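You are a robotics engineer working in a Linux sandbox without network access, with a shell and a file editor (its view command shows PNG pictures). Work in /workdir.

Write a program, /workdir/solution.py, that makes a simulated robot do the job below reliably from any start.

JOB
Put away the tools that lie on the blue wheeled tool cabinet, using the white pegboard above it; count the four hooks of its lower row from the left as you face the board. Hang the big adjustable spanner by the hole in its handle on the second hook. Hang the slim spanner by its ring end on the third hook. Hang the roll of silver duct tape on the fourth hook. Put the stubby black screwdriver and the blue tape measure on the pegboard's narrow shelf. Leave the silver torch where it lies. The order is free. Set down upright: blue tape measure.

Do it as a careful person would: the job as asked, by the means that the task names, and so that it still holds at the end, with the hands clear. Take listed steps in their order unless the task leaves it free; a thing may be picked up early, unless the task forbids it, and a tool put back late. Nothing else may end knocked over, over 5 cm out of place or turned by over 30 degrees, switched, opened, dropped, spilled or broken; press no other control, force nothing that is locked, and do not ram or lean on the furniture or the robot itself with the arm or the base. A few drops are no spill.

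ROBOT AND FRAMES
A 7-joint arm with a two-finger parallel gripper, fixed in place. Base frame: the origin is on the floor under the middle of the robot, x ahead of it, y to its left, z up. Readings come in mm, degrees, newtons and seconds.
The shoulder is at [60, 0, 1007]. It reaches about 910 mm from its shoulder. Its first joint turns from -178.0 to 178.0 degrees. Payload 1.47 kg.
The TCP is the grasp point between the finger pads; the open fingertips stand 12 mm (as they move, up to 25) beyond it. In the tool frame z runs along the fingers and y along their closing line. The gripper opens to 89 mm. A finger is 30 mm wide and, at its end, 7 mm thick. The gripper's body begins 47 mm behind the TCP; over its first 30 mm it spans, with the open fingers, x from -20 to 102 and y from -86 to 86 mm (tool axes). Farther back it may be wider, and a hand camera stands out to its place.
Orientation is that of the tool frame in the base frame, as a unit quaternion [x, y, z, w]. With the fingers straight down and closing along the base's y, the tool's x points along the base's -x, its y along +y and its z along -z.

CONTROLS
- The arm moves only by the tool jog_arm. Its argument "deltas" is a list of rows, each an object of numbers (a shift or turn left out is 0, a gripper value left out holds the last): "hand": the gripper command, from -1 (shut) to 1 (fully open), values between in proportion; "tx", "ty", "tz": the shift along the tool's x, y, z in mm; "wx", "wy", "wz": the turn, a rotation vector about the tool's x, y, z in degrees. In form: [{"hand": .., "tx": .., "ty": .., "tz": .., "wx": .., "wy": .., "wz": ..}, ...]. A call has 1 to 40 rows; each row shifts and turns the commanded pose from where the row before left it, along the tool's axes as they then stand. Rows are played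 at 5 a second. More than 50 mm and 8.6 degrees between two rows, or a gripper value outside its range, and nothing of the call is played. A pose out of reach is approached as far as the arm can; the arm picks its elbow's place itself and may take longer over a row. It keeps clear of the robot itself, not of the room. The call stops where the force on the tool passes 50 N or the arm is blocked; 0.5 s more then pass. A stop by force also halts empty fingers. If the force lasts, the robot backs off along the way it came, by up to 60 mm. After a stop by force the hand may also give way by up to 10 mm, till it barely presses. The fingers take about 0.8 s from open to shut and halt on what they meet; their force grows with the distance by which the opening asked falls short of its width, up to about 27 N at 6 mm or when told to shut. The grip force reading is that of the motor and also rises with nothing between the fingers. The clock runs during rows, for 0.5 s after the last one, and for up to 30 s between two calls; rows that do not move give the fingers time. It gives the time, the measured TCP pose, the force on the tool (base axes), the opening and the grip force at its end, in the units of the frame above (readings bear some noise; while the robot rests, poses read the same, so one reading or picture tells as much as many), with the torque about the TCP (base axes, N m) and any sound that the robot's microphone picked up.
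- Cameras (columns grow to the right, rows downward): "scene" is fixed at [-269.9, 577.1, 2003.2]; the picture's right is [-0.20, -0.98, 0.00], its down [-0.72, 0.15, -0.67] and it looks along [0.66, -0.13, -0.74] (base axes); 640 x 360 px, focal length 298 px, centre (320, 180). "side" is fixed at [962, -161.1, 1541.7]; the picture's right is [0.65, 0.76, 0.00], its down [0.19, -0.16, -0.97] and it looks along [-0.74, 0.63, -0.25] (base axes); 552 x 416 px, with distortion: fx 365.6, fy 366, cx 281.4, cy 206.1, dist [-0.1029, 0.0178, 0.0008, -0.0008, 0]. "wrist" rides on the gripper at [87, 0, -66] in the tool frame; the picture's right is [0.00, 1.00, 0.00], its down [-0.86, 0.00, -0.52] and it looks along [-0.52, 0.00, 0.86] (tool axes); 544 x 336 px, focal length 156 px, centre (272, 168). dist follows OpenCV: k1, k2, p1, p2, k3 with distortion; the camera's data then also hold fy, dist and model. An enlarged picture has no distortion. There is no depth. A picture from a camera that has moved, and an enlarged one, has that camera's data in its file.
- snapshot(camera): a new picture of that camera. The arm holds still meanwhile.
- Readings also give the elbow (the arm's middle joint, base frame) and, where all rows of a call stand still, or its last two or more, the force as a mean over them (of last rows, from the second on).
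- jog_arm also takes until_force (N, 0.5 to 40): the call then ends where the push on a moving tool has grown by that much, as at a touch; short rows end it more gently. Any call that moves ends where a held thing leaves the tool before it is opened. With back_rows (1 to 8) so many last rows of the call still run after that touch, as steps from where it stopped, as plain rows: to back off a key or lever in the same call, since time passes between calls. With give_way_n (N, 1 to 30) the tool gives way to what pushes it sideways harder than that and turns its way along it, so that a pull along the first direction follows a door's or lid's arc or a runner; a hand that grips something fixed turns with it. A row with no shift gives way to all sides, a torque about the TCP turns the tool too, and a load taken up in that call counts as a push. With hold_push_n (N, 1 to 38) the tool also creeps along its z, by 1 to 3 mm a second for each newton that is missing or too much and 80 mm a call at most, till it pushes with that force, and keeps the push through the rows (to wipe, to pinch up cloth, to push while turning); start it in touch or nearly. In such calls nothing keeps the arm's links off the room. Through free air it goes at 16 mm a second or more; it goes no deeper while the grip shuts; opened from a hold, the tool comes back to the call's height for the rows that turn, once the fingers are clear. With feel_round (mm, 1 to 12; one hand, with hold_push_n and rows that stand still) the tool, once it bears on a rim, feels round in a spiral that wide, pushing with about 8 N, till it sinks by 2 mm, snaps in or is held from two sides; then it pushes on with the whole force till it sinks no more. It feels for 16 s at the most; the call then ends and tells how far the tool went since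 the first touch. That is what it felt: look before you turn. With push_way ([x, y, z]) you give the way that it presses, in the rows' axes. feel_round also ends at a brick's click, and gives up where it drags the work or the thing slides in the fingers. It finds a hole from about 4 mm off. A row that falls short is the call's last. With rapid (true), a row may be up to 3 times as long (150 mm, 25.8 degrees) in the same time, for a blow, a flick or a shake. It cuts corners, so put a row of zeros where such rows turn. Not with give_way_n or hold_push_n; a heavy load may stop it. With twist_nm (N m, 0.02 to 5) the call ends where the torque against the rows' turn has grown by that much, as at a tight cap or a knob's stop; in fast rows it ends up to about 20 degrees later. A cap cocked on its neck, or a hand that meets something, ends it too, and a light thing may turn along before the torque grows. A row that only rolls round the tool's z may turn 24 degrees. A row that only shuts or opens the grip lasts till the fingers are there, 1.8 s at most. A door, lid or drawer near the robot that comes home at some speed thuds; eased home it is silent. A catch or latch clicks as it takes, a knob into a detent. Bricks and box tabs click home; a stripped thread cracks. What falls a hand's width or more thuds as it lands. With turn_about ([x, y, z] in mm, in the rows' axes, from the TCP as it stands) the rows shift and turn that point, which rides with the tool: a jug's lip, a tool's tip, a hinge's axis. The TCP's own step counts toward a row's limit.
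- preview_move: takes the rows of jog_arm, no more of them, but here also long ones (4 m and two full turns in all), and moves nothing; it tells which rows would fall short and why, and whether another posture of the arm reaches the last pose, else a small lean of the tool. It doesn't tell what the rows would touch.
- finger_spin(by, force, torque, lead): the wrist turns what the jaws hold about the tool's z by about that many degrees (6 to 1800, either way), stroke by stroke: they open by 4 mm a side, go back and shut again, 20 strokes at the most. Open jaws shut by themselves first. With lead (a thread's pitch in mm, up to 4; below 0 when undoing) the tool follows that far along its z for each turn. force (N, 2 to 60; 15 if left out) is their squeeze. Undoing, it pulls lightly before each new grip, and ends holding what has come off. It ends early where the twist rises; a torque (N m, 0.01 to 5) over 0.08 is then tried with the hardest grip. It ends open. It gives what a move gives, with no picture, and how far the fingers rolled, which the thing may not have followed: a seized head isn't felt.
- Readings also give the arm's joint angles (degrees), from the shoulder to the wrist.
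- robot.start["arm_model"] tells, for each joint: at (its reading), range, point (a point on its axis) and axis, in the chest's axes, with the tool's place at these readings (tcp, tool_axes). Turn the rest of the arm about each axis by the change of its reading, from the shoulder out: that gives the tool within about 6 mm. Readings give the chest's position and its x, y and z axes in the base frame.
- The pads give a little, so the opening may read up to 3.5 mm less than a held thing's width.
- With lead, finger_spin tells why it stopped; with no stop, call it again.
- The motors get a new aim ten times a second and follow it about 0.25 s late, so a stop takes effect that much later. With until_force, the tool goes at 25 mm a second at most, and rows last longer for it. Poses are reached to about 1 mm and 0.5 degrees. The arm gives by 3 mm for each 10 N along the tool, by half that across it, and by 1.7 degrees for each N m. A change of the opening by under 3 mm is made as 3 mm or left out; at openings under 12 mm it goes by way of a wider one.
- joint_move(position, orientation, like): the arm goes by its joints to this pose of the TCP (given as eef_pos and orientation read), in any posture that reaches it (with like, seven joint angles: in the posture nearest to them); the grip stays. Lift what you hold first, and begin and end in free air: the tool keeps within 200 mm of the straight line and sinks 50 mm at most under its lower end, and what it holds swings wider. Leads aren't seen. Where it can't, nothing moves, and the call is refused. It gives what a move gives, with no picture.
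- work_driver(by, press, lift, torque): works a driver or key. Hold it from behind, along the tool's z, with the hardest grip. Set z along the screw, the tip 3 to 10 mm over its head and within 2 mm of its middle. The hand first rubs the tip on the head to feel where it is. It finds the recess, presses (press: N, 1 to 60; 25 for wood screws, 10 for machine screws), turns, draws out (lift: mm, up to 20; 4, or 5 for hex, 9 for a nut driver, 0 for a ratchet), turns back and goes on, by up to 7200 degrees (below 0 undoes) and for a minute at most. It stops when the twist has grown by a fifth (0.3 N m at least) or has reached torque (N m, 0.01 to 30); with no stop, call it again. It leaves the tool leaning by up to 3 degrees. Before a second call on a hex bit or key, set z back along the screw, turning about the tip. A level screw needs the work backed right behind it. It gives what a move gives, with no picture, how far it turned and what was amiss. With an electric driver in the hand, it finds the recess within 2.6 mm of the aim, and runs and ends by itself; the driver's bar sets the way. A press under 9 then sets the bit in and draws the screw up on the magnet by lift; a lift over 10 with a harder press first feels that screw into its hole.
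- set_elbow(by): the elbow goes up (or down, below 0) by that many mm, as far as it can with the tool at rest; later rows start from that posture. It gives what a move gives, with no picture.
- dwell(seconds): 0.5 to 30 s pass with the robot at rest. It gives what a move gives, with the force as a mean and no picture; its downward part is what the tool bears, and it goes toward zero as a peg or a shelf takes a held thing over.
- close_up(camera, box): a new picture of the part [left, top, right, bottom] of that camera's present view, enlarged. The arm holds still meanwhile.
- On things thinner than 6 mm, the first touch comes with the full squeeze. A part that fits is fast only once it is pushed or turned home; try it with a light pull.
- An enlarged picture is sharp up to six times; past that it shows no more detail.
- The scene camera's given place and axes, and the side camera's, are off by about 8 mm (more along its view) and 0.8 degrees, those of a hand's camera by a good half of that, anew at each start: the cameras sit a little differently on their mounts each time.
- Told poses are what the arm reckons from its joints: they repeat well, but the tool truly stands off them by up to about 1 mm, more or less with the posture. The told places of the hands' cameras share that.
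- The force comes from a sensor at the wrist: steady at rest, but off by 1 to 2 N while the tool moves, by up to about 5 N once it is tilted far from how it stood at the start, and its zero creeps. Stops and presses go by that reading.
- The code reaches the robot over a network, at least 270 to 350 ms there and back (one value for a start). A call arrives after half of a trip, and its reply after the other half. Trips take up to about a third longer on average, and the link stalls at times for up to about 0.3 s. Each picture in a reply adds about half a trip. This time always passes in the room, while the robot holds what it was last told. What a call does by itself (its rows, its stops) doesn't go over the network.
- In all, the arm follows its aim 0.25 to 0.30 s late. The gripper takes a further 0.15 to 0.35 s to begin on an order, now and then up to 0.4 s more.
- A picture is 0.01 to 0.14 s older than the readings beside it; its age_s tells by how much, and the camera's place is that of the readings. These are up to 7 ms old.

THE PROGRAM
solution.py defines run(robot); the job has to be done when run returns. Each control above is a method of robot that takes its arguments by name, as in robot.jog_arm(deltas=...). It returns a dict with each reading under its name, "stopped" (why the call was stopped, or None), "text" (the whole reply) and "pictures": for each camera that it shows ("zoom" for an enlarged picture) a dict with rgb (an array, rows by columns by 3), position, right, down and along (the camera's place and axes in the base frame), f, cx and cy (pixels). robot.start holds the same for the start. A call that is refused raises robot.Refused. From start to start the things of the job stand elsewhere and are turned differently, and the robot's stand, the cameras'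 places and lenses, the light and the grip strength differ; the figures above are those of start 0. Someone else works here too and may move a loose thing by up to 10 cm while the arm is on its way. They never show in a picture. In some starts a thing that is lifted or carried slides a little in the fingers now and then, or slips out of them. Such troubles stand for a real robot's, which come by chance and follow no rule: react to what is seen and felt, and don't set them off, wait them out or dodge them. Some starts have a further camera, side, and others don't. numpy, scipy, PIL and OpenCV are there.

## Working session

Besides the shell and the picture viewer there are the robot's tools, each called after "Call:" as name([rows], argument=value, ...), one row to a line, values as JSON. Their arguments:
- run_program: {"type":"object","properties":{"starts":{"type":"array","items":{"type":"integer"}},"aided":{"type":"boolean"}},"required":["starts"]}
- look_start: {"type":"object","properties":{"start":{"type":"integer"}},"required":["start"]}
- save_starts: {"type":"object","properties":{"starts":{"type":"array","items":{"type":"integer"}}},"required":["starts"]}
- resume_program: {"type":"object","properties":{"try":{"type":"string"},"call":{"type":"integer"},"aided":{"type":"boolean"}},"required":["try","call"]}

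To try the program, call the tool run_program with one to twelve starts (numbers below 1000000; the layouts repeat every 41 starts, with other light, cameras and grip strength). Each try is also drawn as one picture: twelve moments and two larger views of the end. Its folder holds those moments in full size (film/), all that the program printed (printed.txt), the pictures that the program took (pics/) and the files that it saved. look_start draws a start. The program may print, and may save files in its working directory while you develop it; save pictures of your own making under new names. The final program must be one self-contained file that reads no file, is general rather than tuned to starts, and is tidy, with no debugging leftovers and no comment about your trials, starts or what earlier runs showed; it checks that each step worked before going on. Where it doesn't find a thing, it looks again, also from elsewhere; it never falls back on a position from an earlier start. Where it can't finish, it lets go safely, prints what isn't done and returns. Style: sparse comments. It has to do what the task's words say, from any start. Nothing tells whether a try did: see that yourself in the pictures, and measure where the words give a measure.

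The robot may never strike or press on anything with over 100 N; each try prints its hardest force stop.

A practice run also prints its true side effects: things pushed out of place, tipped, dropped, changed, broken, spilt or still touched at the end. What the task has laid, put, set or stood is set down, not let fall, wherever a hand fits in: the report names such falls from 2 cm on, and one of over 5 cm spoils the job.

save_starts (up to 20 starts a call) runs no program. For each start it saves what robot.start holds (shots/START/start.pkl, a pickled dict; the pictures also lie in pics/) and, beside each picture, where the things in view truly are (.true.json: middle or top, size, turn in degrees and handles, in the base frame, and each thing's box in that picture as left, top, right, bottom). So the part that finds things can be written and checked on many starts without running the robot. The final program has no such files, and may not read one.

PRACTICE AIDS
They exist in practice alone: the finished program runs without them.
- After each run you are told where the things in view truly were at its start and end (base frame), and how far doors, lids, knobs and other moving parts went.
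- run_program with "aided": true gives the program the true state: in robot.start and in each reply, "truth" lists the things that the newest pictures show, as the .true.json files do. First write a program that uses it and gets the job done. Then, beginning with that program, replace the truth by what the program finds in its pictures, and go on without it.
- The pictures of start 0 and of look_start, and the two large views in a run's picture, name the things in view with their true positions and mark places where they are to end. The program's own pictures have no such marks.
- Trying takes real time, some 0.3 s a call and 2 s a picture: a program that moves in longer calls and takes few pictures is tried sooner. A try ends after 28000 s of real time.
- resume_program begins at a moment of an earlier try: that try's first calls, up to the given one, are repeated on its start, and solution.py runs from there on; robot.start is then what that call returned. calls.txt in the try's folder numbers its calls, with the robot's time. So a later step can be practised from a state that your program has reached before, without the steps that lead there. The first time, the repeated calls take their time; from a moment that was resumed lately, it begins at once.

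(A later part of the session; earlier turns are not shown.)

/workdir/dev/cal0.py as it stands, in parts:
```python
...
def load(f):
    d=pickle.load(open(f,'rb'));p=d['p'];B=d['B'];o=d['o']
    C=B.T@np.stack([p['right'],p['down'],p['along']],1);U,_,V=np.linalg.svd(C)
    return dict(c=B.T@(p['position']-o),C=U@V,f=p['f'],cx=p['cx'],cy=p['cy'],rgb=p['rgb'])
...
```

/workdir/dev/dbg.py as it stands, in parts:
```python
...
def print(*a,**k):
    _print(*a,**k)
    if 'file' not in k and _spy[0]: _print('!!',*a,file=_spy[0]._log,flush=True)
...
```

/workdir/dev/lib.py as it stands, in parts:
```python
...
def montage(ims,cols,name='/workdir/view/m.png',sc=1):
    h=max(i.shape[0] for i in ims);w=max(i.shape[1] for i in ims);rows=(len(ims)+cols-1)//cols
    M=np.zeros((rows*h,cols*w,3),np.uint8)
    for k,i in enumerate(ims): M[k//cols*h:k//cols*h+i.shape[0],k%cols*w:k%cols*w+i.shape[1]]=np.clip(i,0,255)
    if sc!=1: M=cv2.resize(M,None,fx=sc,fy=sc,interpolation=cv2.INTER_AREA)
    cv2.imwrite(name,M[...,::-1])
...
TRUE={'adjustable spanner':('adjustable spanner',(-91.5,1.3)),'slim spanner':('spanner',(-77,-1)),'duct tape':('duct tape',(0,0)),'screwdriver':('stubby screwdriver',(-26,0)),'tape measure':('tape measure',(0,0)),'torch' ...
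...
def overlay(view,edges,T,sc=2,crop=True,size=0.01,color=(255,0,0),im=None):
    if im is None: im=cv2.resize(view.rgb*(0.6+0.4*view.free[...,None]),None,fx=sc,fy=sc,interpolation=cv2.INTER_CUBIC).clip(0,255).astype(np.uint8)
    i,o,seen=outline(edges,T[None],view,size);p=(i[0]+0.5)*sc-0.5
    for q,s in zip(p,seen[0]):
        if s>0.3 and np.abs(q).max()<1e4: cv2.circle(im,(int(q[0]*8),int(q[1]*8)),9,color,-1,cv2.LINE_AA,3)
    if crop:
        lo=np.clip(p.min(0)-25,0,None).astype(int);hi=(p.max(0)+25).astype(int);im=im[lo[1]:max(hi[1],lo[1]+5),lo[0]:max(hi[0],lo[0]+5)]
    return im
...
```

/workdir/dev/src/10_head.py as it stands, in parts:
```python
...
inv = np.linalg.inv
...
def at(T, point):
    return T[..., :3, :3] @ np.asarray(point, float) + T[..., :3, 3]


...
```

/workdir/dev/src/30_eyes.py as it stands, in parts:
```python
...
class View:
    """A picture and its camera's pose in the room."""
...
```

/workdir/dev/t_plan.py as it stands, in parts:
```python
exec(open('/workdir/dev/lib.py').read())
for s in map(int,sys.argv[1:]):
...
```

View /workdir/runs/015_start2/film.png

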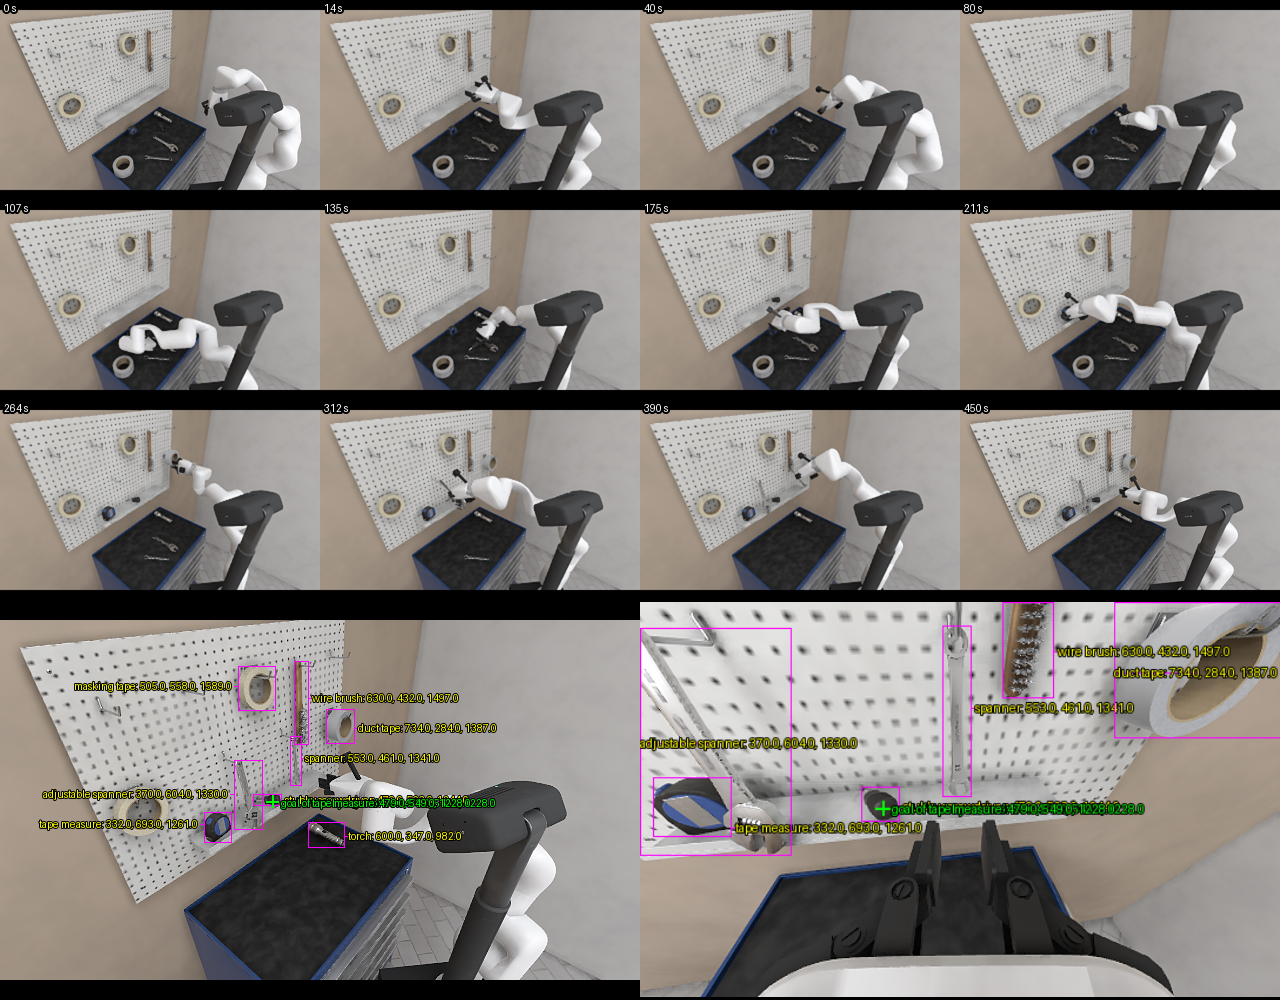

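```bash
cd /workdir/dev && cat > spy.py <<'E'
import sys,re
n=0;lo,hi=(int(sys.argv[2]),int(sys.argv[3])) if len(sys.argv)>3 else (0,1e9);short=len(sys.argv)==3
for l in open(sys.argv[1]+'/spy.txt'):
    if l[0].isdigit(): n=int(l.split()[0])
    if not lo<=n<=hi or 'close_up' in l or 'snapshot' in l: continue
    if short and l[0].isdigit() and l.rstrip().endswith('None []'): continue
    l=re.sub(r"'sum': \{(.*?)\}",lambda m:re.sub(r"'\w+': ","",m.group(1)),l.rstrip())
    l=l.replace("'","").replace(' None []','').replace('jog_arm ','').replace(', ',' ').replace('until_force: ','uf').replace('rows: ','r').replace('-0.0','0').replace('.0 ',' ').replace('.0]',']')
    print(l[:330])
E
python3 spy.py ../runs/015_start2 s
```

```text
# fit 0  survey view 6 score 0.80 sight 0.99 [-0.2 -1.1 0 0 0 -0.1]
# search adjustable spanner 0.89 [30.6 -183.4 964.5] -90 [0 0 1]
# search slim spanner 0.90 [-49.7 -380.5 964] 123 [0 0 1]
# search duct tape 0.72 [-270.7 -205.4 984] 121 [0 0 1]
# search torch 0.79 [229.1 -104.7 982] 89 [0 0 1]
# search tape measure 0.76 [-41 -33.9 993.5] 162 [0 0 1]
# search screwdriver 0.75 [144.6 -143.3 976.5] -117 [0 0 1]
# move screwdriver 217  grip z [-0.77 0 -0.64] w 35 62 goal [-20 -37 1244] 2s
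# fit 19 screwdriver on_mat<sight<confirm view 12 score 0.79 sight 1.00 [3.6 0.6 0 0 0 -0.6]
# fit 20 torch on_mat<sight<confirm_neighbours view 13 score 0.75 sight 1.00 [-0.1 -0.2 0 0 0 0.1]
# fit 21 tape measure on_mat<sight<confirm_neighbours view 13 score 0.71 sight 0.59 [1.6 1 0 0 0 3.1]
# fit 22 screwdriver on_mat<sight<confirm view 14 score 0.47 sight 0.43 [4.8 -1.7 0 0 0 4.4]
# fit 23 screwdriver on_mat<sight<pick view 15 score 0.64 sight 0.28 [-4.1 6.6 0 0 0 -5.8]
# fit 24 screwdriver has_slid<present<set_down view 16 score 0.62 sight 0.29 [0.8 -0.4 -0.4 0 0 0]
# fit 25 screwdriver has_slid<present<set_down view 16 score 0.71 sight 0.26 [3.9 -1.3 10.6 -0.3 -2.1 0.8]
!! screwdriver: it cannot go there as it is held
!! screwdriver: it cannot go there as it is held
!! screwdriver: it cannot go there as it is held
!! screwdriver: it goes back on the mat for a new grip
# fit 26 screwdriver has_slid<present<set_down view 17 score 0.67 sight 0.26 [-1.3 0.3 0.2 0.1 0 0.1]
# fit 27 screwdriver has_slid<present<set_down view 17 score 0.69 sight 0.29 [-4.4 -0.6 -2.7 1.3 -9.4 0.6]
43 set_down<recover {uf5 r2 -16 -0.2 12.8 -0.1 0.3 0.1} -> 107 [-34.6 -239.8 994.2] [93 33 -21 79 -30 102 127] F [0.1 0 -0.1] w 36.1 stopped in row 2: the force on the tool changed by as much as was asked; the commanded pose now lies on the rows line as far along as the tool got ["stopped in row 2: the force on the tool changed 
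44 shift<lower {uf3 r24 -18.9 0 14.8 0 0 0.0} -> 108.7 [-34.4 -239.8 993.9] [93 33 -21 79 -30 102 127] F [0.4 0 -0.3] w 36.1 stopped in row 4: the force on the tool changed by as much as was asked; the commanded pose now lies on the rows line as far along as the tool got ["stopped in row 4: the force on the tool changed by as mu
# move screwdriver 206  grip z [0.87 0 -0.5] w 35 62 goal [12 -65 1244] 4s
# fit 28 screwdriver on_mat<sight<confirm view 18 score 0.67 sight 1.00 [-10.7 -5.9 0 0 0 5.1]
# fit 29 screwdriver on_mat<sight<confirm view 19 score 0.59 sight 0.88 [-0.2 -4 0 0 0 4.4]
# fit 30 screwdriver on_mat<sight<pick view 20 score 0.64 sight 0.59 [0.3 -1.1 0 0 0 0.3]
# fit 31 screwdriver has_slid<present<set_down view 21 score 0.55 sight 0.59 [-0.8 0.3 -0.5 0.1 0.2 -0.1]
# fit 32 screwdriver has_slid<present<set_down view 21 score 0.59 sight 0.75 [8.5 0.2 -7.6 0 5.1 -0.1]
62 shift<lower {uf3 r24 -20.3 5.5 11.7 0 0 0.0} -> 156.7 [16.8 -67.7 1270] [50 12 -12 78 56 57 -52] F [0.1 0.6 1.3] w 34.7 stopped in row 4: the force on the tool changed by as much as was asked; the commanded pose now lies on the rows line as far along as the tool got ["stopped in row 4: the force on the tool changed by as much
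# fit 33 screwdriver is_in_place<put_away view 22 score 0.74 sight 1.00 [2.2 -3.6 0 0.4 5.6 -3.8]
# move tape measure 228  grip z [0 -0.87 -0.5] w 69 88.9 goal [-205 -47 1262] 0s
# fit 34 tape measure on_mat<sight<confirm view 23 score 0.70 sight 0.62 [0.1 0.2 0 0 0 1.2]
# fit 35 tape measure on_mat<sight<confirm view 25 score 0.58 sight 0.20 [-0.3 -0.5 0 0 0 2.1]
# fit 36 tape measure on_mat<sight<pick view 26 score 0.57 sight 0.17 [-0.8 -0.5 0 0 0 1.6]
# fit 37 tape measure has_slid<present<set_down view 27 score 0.63 sight 0.17 [0.2 0.2 -0.6 -0.1 0.1 -0.1]
# fit 38 tape measure has_slid<present<set_down view 27 score 0.72 sight 0.26 [0.3 -1.2 -2 -2.6 -0.1 -0.5]
# fit 39 tape measure has_slid<present<set_down view 28 score 0.73 sight 0.28 [0.3 0.1 0 0 0 0]
# fit 40 tape measure has_slid<present<set_down view 28 score 0.72 sight 0.27 [0.3 0.1 0.3 0 0.2 -0.4]
84 shift<lower {uf3 r25 -20.2 0 12.9 0 0 0} -> 210.7 [-204.2 -51.9 1259.6] [64 22 11 69 -31 38 33] F [0.1 -0.1 -1.3] w 72 stopped in row 17: the force on the tool changed by as much as was asked; the commanded pose now lies on the rows line as far along as the tool got ["stopped in row 17: the force on the tool changed by as muc
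# fit 41 tape measure is_in_place<put_away view 29 score 0.75 sight 0.67 [-0.1 2.5 0.5 0.6 0.1 -1.2]
# move duct tape 131  grip z [0 0 -1] w 24 48 goal [368 -56 1388] 5s
# fit 42 duct tape on_mat<sight<confirm view 30 score 0.69 sight 0.90 [-0.2 0.2 0 0 0 -4.1]
# fit 43 slim spanner on_mat<sight<confirm_neighbours view 31 score 0.90 sight 1.00 [-1.1 -0.4 0 0 0 0.3]
# fit 44 duct tape on_mat<sight<confirm view 32 score 0.57 sight 0.54 [0.1 0.1 0 0 0 5.1]
# fit 45 duct tape on_mat<sight<pick view 33 score 0.51 sight 0.43 [-0.9 3.9 0 0 0 -1.1]
# fit 46 duct tape has_slid<present<set_down view 34 score 0.52 sight 0.45 [1.4 -0.2 0.6 0.1 -0.4 0]
# fit 47 duct tape has_slid<present<set_down view 34 score 0.56 sight 0.44 [0.8 0 3.5 1.1 0.2 -0.4]
107 shift<lower {uf3 r24 -0.4 24 0.2 0 0 0} -> 271.1 [368.3 -75.8 1342.4] [47 14 -34 80 99 33 -3] F [0.1 -0.4 0.1] w 20.7 stopped in row 14: the force on the tool changed by as much as was asked; the commanded pose now lies on the rows line as far along as the tool got ["stopped in row 14: the force on the tool changed by as muc
# fit 48 duct tape is_in_place<put_away view 35 score 0.60 sight 0.88 [-1.4 -0.5 0.4 1.6 0.7 0]
# move adjustable spanner 44  grip z [-0.5 0 -0.87] w 22 44 goal [-114 -65 1421] 1s
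# fit 49 adjustable spanner on_mat<sight<confirm view 36 score 0.82 sight 1.00 [-0.2 -0.2 0 0 0 0]
# fit 50 slim spanner on_mat<sight<confirm_neighbours view 37 score 0.80 sight 0.64 [-0.5 0.4 0 0 0 -0.1]
# fit 51 torch on_mat<sight<confirm_neighbours view 37 score 0.77 sight 0.62 [-1.9 2.2 0 0 0 -0.9]
# fit 52 adjustable spanner on_mat<sight<confirm view 38 score 0.84 sight 0.73 [-0.3 0.5 0 0 0 -0.1]
# fit 53 adjustable spanner on_mat<sight<pick view 39 score 0.83 sight 0.56 [0.1 0.9 0 0 0 0.1]
# fit 54 adjustable spanner has_slid<deliver<put_away view 40 score 0.79 sight 0.57 [0.1 -0.7 0 -0.1 0 0.1]
# fit 55 adjustable spanner has_slid<deliver<put_away view 40 score 0.80 sight 0.55 [2.1 -0.7 3.3 -0.2 0.5 0.1]
# fit 56 adjustable spanner has_slid<present<thread view 41 score 0.61 sight 0.56 [0.8 0.8 -0.9 0 -0.3 -0.2]
# fit 57 adjustable spanner has_slid<present<thread view 41 score 0.66 sight 0.60 [-3.9 1.9 -16.7 1.1 -10.8 -0.2]
# fit 58 adjustable spanner thread<hang<deliver view 41 score 0.08 sight 0.06 [-2.1 0 0.6 0 0 0]
128 shift<thread {uf2.5 r8 -6.2 0 -3.6 0 0 0} -> 314.2 [-115 -180 1393.8] [28 -6 40 82 -25 46 33] F [-0.1 0 -3] w 22.1 stopped in row 7: the force on the tool changed by as much as was asked; the commanded pose now lies on the rows line as far along as the tool got ["stopped in row 7: the force on the tool changed by as much as 
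138 shift<lower {uf3 r10 -8.8 0 -2.7 0 0 0.0} -> 336.1 [-115 -112.3 1324.3] [-19 -7 84 102 -140 33 146] F [0 0.1 0] w 22.1 stopped in row 7: the force on the tool changed by as much as was asked; the commanded pose now lies on the rows line as far along as the tool got ["stopped in row 7: the force on the tool changed by as much
# fit 59 adjustable spanner is_in_place<put_away view 42 score 0.62 sight 0.89 [-1.3 0.7 0.9 4.6 0.1 -0.8]
# move slim spanner 148  grip z [-0.34 0 -0.94] w 13 35 goal [114 -54 1421] 1s
# fit 60 slim spanner on_mat<sight<confirm view 43 score 0.88 sight 1.00 [0 0 0 0 0 0.2]
# fit 61 slim spanner on_mat<sight<confirm view 45 score 0.85 sight 0.73 [-0.3 0.8 0 0 0 -0.1]
# fit 62 slim spanner on_mat<sight<pick view 46 score 0.82 sight 0.50 [0.4 1.2 0 0 0 -0.1]
# fit 63 slim spanner has_slid<deliver<put_away view 47 score 0.77 sight 0.50 [-0.2 -0.2 0.1 0 0.1 0]
# fit 64 slim spanner has_slid<deliver<put_away view 47 score 0.77 sight 0.50 [-0.3 -0.2 0 -0.1 0 -0.2]
# fit 65 slim spanner has_slid<present<thread view 48 score 0.63 sight 0.50 [0.9 -0.7 -0.6 0 -0.3 0.3]
# fit 66 slim spanner has_slid<present<thread view 48 score 0.68 sight 0.52 [0.2 -0.9 -3.7 -0.3 3.3 0.5]
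# fit 67 slim spanner thread<hang<deliver view 48 score 0.35 sight 0.62 [0.8 0 -0.6 0 0 0]
161 shift<thread {uf2.5 r9 -8.2 0.1 -3 0 0 0} -> 392 [114.2 -161.5 1403.9] [36 -3 5 72 4 59 -3] F [0.3 0 -0.6] w 13.7 stopped in row 6: the force on the tool changed by as much as was asked; the commanded pose now lies on the rows line as far along as the tool got ["stopped in row 6: the force on the tool changed by as much as w
175 shift<lower {uf3 r11 -10.2 0 -3.2 0 0 0} -> 419.1 [114.4 -84.3 1336.9] [95 19 -66 108 -13 -48 30] F [0.3 0 0.5] w 13.7 stopped in row 7: the force on the tool changed by as much as was asked; the commanded pose now lies on the rows line as far along as the tool got ["stopped in row 7: the force on the tool changed by as much
# fit 68 slim spanner is_in_place<put_away view 49 score 0.58 sight 0.98 [0.3 0.3 1.9 2.1 0.3 0]
# fit 69 screwdriver is_in_place<inspect view 50 score 0.60 sight 0.79 [-5.7 9.4 -8.9 -1.1 -5.6 -12.1]
# fit 70 tape measure is_in_place<inspect view 51 score 0.81 sight 0.65 [1.6 -0.5 1.4 1 -0.1 4.5]
# fit 71 duct tape is_in_place<inspect view 52 score 0.59 sight 1.00 [1.7 0.4 0.1 -1.7 1.7 0]
# fit 72 adjustable spanner is_in_place<inspect view 53 score 0.60 sight 1.00 [-0.9 -0.9 -1.5 2 0.4 0.2]
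# fit 73 slim spanner is_in_place<inspect view 54 score 0.65 sight 1.00 [-1.3 -1.1 -0.8 0.4 0 0.4]
!! All five tools are put away.
# real 282 cpu 64
```

```bash
cd /workdir/dev && cat >> lib.py <<'E'

def load_log(run):
    L=pickle.load(open(glob.glob(f'/workdir/runs/{run}*/log.pkl')[0],'rb'))
    for d in L['views']:
        v=View.__new__(View);v.__dict__.update(d);v.rgb=cv2.imdecode(d['png'],1).astype(np.float32);v.free=cv2.imdecode(d['free'],0).astype(np.float32);v.blurred={}
        v.th={t['name']:t for t in (d['truth'] or []) if 'size' in t and not (t['name']=='spanner' and t['centre'][2]<950)}
        d['v']=v
    L['V']=[d['v'] for d in L['views']]
    return L
def true_centre(v,name):
    t=v.th.get(TRUE[name][0]);return None if t is None else at(inv(v.room),t['centre'])
E
cat > fits.py <<'E'
exec(open('/workdir/dev/lib.py').read())
L=load_log(sys.argv[1]);ims=[]
for a in sys.argv[3:]:
    if a[0]=='v':
        v=L['V'][int(a[1:])];im=v.rgb.astype(np.uint8).copy();lab=f"{a} {v.where[0][:5]} {v.where[1][:30]}"
    else:
        f=L['fits'][int(a)];v=L['V'][f['views'][0]]
        im=overlay(v,f['edges'],f['start'],1,False,color=(0,160,255));im=overlay(v,f['edges'],f['pose'],1,False,im=im)
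        lab=f"{a} v{v.id} {f['where'][0][:5]} {f['where'][1][:26]} {f['score']:.2f}"
        if f['where'][0] in TRUE and true_centre(v,f['where'][0]) is not None:
            c=true_centre(v,f['where'][0]);off=np.r_[-np.array(TRUE[f['where'][0]][1]),0]
            print(a,f['where'][0],'true centre in fit frame',at(inv(f['pose']),c)-off,'in start frame',at(inv(f['start']),c)-off,'tilt',v.th[TRUE[f['where'][0]][0]]['tilt'])
    cv2.putText(im,lab,(3,14),0,0.5,(0,200,0),1);ims.append(im)
montage(ims,int(sys.argv[2]))
E
python3 fits.py 015 3 19 22 23 24 25 28 29 30 31 32 33 69; python3 spy.py ../runs/015_start2 56 66
```

```text
19 screwdriver true centre in fit frame [-0.69 -1.37 -0.5 ] in start frame [ 2.9  -0.99 -0.5 ] tilt 0
22 screwdriver true centre in fit frame [-5.47 -1.25 -0.5 ] in start frame [-0.69 -1.37 -0.5 ] tilt 0
23 screwdriver true centre in fit frame [-0.85 -4.2   0.5 ] in start frame [-5.5  -0.15  0.5 ] tilt 1
24 screwdriver true centre in fit frame [-2.38 -3.8   0.73] in start frame [-1.59 -4.22  0.3 ] tilt 15
25 screwdriver true centre in fit frame [ -5.97  -3.14 -11.03] in start frame [-1.59 -4.22  0.3 ] tilt 15
28 screwdriver true centre in fit frame [  6.83  -1.32 -11.52] in start frame [ -3.88  -4.31 -11.53] tilt 0
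29 screwdriver true centre in fit frame [  7.09   0.18 -11.51] in start frame [  6.83  -1.32 -11.52] tilt 0
30 screwdriver true centre in fit frame [  7.28   0.04 -11.7 ] in start frame [  7.56  -0.85 -11.7 ] tilt 0
31 screwdriver true centre in fit frame [  8.01   0.87 -10.6 ] in start frame [  7.2    1.14 -11.2 ] tilt 14
32 screwdriver true centre in fit frame [-1.08  0.98 -1.38] in start frame [  7.2    1.14 -11.2 ] tilt 14
33 screwdriver true centre in fit frame [ 6.87  3.31 -7.44] in start frame [  8.31  -2.39 -10.57] tilt 22
69 screwdriver true centre in fit frame [12.9   2.11 -2.4 ] in start frame [ 6.87  3.31 -7.44] tilt 22
56 pick<put_away {r10 42.7 0.2 -89.8 0 0 0} -> 142.1 [44 -252.2 1083.9] [48 2 -23 111 59 88 -116] F [0.2 -0.1 -1.2] w 34.7
57 travel<present {r12 207.7 47.5 1.7 -12.9 -3.1 16.2} -> 146.3 [-57 -185.7 1256.1] [55 -1 -12 90 53 72 -70] F [0 0 -0.9] w 34.7
58 travel<present {r5 43 74.6 -61.1 -16.5 7.8 19.5} -> 148.5 [17.3 -137.4 1313.8] [52 0 -13 86 51 59 -48] F [0.2 -0.4 -0.9] w 34.7
# fit 31 screwdriver has_slid<present<set_down view 21 score 0.55 sight 0.59 [-0.8 0.3 -0.5 0.1 0.2 -0.1]
# fit 32 screwdriver has_slid<present<set_down view 21 score 0.59 sight 0.75 [8.5 0.2 -7.6 0 5.1 -0.1]
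60 set_down<deliver {uf5 r7 18.1 45.6 54.7 0 0.6 -0.1} -> 153.2 [16.4 -68 1292.5] [50 13 -13 73 55 60 -50] F [-0.1 -0.1 -0.7] w 34.7
61 set_down<deliver {uf5 r2 -19 5.9 11 -0.1 -0.1 0.4} -> 154.9 [16.7 -67.7 1270.1] [50 12 -12 78 56 57 -52] F [0.1 0 -0.2] w 34.7
62 shift<lower {uf3 r24 -20.3 5.5 11.7 0 0 0.0} -> 156.7 [16.8 -67.7 1270] [50 12 -12 78 56 57 -52] F [0.1 0.6 1.3] w 34.7 stopped in row 4: the force on the tool changed by as much as was asked; the commanded pose now lies on the rows line as far along as the tool got ["stopped in row 4: the force on the tool changed by as much
63 set_width<let_go {r1 0.1} -> 158.2 [16.8 -67.7 1269.9] [50 12 -12 78 56 57 -52] F [0 -0.1 0.5] w 47.9
64 back_out<let_go {uf20 r14 0 0 -70 0 0 0} -> 162.1 [60.2 -111.3 1304.1] [46 6 -14 80 56 64 -52] F [0 -0.1 0.2] w 47.9
# fit 33 screwdriver is_in_place<put_away view 22 score 0.74 sight 1.00 [2.2 -3.6 0 0.4 5.6 -3.8]
# move tape measure 228  grip z [0 -0.87 -0.5] w 69 88.9 goal [-205 -47 1262] 0s
66 set_width<pick {r1 1.0} -> 164.9 [59.8 -111 1304.1] [47 6 -14 80 56 64 -52] F [0.1 0 0] w 88.5
```

View /workdir/view/m.png

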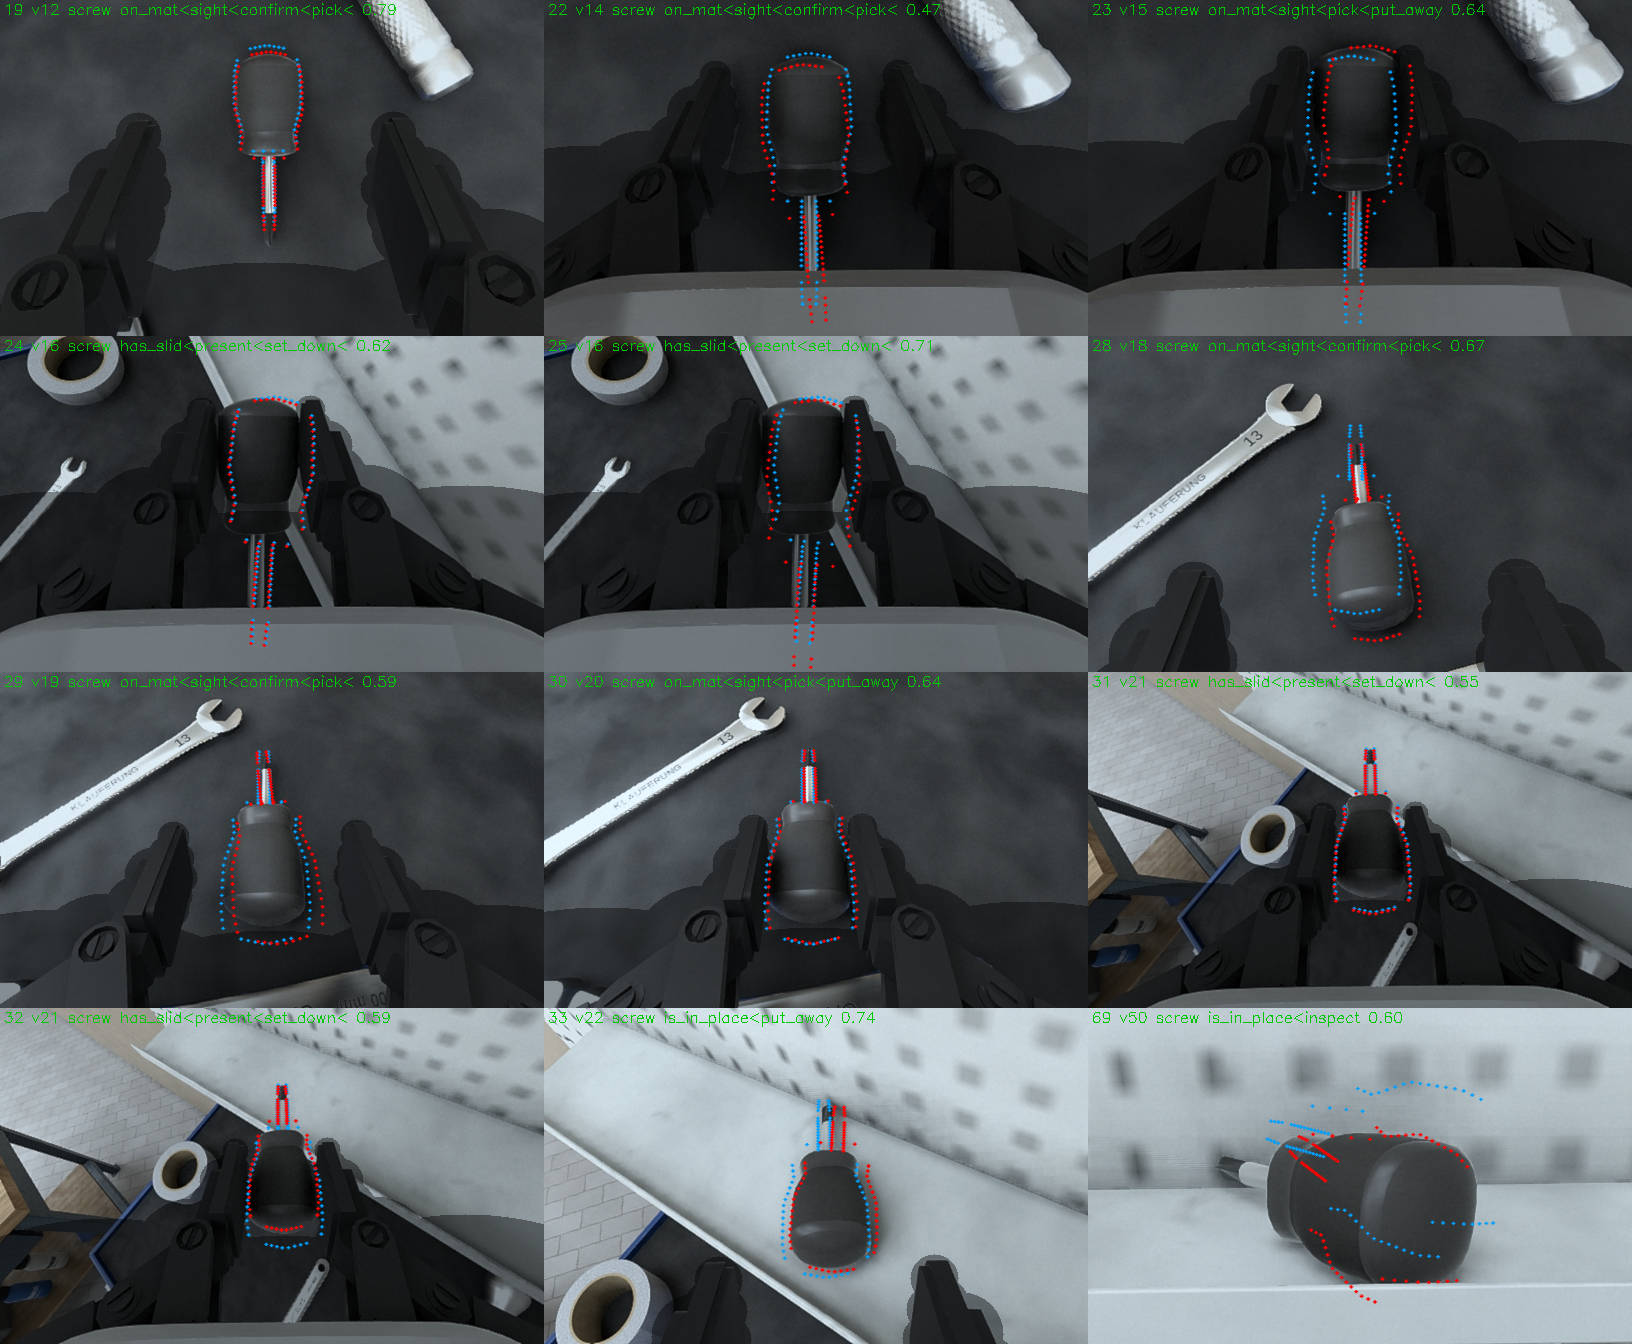

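```bash
cd /workdir/dev && python3 fits.py 015 3 53 55 56 57 58 59 65 66 67 72 73 46; python3 spy.py ../runs/015_start2 120 141 | cut -c1-170
```

```text
53 adjustable spanner true centre in fit frame [ 0.45 -0.26  3.2 ] in start frame [0.55 0.74 3.2 ] tilt 0
55 adjustable spanner true centre in fit frame [-1.37 -0.65  0.57] in start frame [ 0.78 -1.14  3.08] tilt 0
56 adjustable spanner true centre in fit frame [ 0.27 -0.31  2.75] in start frame [1.01 0.11 2.38] tilt 32
57 adjustable spanner true centre in fit frame [ 6.84 -1.18  0.81] in start frame [1.01 0.11 2.38] tilt 32
58 adjustable spanner true centre in fit frame [ -90.83 -194.7   -23.88] in start frame [ -92.95 -194.7   -23.31] tilt 32
59 adjustable spanner true centre in fit frame [ 1.    0.29 -0.55] in start frame [-0.28 -0.15  0.12] tilt 79
65 slim spanner true centre in fit frame [-0.7  -1.38  0.25] in start frame [ 0.24 -1.72 -0.02] tilt 33
66 slim spanner true centre in fit frame [-0.31 -1.62  8.15] in start frame [ 0.24 -1.72 -0.02] tilt 33
67 slim spanner true centre in fit frame [ -78.67 -182.2   -17.74] in start frame [ -77.9  -182.2   -18.31] tilt 33
72 adjustable spanner true centre in fit frame [1.92 0.86 1.55] in start frame [ 1.    0.29 -0.55] tilt 79
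73 slim spanner true centre in fit frame [-0.14 -0.42 -0.7 ] in start frame [-1.42 -1.06 -1.54] tilt 88
46 duct tape true centre in fit frame [ 0.41  0.36 -0.  ] in start frame [1.83 0.19 0.64] tilt 90
120 pick<put_away {r9 12.8 0 -87.2 0 0 0} -> 296.1 [30.2 -318.7 1071.4] [40 -35 13 142 5 43 5] F [0 -0.3 -3.2] w 22.1
# fit 54 adjustable spanner has_slid<deliver<put_away view 40 score 0.79 sight 0.57 [0.1 -0.7 0 -0.1 0 0.1]
# fit 55 adjustable spanner has_slid<deliver<put_away view 40 score 0.80 sight 0.55 [2.1 -0.7 3.3 -0.2 0.5 0.1]
122 travel<present {r12 189.3 -134.5 -113.8 5.1 17.3 -8.4} -> 300.9 [-114 -251.4 1278.5] [40 -21 26 106 -1 47 13] F [-0.1 -0.1 -3.1] w 22.1
123 travel<present {r6 123.3 1.2 -53.3 -7.8 14.8 5.3} -> 303.1 [-115.3 -216.9 1411.9] [29 -12 38 84 -20 49 30] F [-0.1 -0.4 -2.9] w 22.1
# fit 56 adjustable spanner has_slid<present<thread view 41 score 0.61 sight 0.56 [0.8 0.8 -0.9 0 -0.3 -0.2]
# fit 57 adjustable spanner has_slid<present<thread view 41 score 0.66 sight 0.60 [-3.9 1.9 -16.7 1.1 -10.8 -0.2]
# fit 58 adjustable spanner thread<hang<deliver view 41 score 0.08 sight 0.06 [-2.1 0 0.6 0 0 0]
125 thread<hang {uf4 r3 24.1 -0.1 15 0.2 0.1 0.0} -> 306.3 [-115.1 -192.5 1425.4] [29 -5 41 76 -25 52 32] F [0.1 0.1 -3.1] w 22.1
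126 thread<hang {r1 0.7 -0.2 -0.3 -0.3 -0.3 -0.1} -> 307.5 [-115.8 -193.4 1426.7] [29 -4 42 74 -27 54 32] F [0.1 -0.1 -2.8] w 22.1
127 thread<hang {uf3 r18 -20.4 0.4 29 0.3 0.2 0.0} -> 312 [-115.5 -176.7 1395.1] [28 -6 41 81 -26 47 33] F [-0.2 -0.4 -2.8] w 22.1
128 shift<thread {uf2.5 r8 -6.2 0 -3.6 0 0 0} -> 314.2 [-115 -180 1393.8] [28 -6 40 82 -25 46 33] F [-0.1 0 -3] w 22.1 stopped in row 7: the force on the tool changed by 
129 thread<hang {r1 2.5 -0.3 1.8 -0.2 0.1 -0.1} -> 315.3 [-115.2 -177.5 1395] [28 -6 41 82 -26 46 33] F [-0.2 -0.2 -2.8] w 22.1
130 rest<ease_along dwell {seconds: 0.5} -> 316.6 [-114.8 -177.4 1394.8] [28 -6 40 82 -26 46 33] F [-0.1 0 -3] w 22.1
131 ease_along<hang {uf6 r9 -10.9 -0.6 12.3 0 7.8 0.2} -> 319.3 [-116.4 -170.7 1380.1] [26 -10 39 93 -31 32 40] F [-0.1 -0.4 -3.1] w 22.1
132 ease_along<hang {uf6 r9 -11.8 1.1 12.3 0 8.3 -0.1} -> 322.3 [-115.3 -162.8 1365] [19 -13 42 101 -44 19 55] F [0.3 -0.3 -2.9] w 22.1
133 ease_along<hang {uf6 r9 -11.3 0 12.6 0.1 8 -0.1} -> 325 [-115.6 -150.6 1352] [1 -15 54 102 -68 8 81] F [-0.4 0.4 -2.9] w 22.1
134 ease_along<hang {uf6 r7 -7.9 0.3 9.4 -0.2 6.2 0.2} -> 327.4 [-114.7 -142 1344] [-18 -22 66 98 -96 2 116] F [0 -0.1 -2.7] w 22.1
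135 ease_along<hang {uf6 r8 -8.3 -0.7 11.3 0 6.1 0.1} -> 329.9 [-116.6 -130.2 1336.4] [-16 -16 72 97 -123 14 138] F [0.3 -0.6 -3.1] w 22.1
136 ease_along<hang {uf6 r7 -8.2 1.3 10.7 0.1 5.7 0.0} -> 332.2 [-114.7 -117.9 1330.2] [-16 -10 77 100 -136 26 145] F [-0.2 -0.2 -3] w 22.1
137 ease_along<hang {uf6 r4 -4.8 -0.6 4.5 -0.2 2.9 0.1} -> 333.9 [-115.3 -112.4 1327.5] [-19 -7 83 101 -140 32 146] F [0.1 -0.4 -2.8] w 22.1
138 shift<lower {uf3 r10 -8.8 0 -2.7 0 0 0.0} -> 336.1 [-115 -112.3 1324.3] [-19 -7 84 102 -140 33 146] F [0 0.1 0] w 22.1 stopped in row 7: the force on the tool changed
139 set_width<let_go {r1 -0.2} -> 337.6 [-115 -112.3 1324.3] [-19 -7 84 102 -140 33 146] F [0.1 -0.1 -0.2] w 35.3
140 back_out<let_go {uf20 r15 0 0 -70 0 0 0.0} -> 341.5 [-115.1 -179.9 1303.5] [6 -24 56 115 -140 29 159] F [0.3 -0.4 -0.2] w 35.3
# fit 59 adjustable spanner is_in_place<put_away view 42 score 0.62 sight 0.89 [-1.3 0.7 0.9 4.6 0.1 -0.8]
# move slim spanner 148  grip z [-0.34 0 -0.94] w 13 35 goal [114 -54 1421] 1s
```

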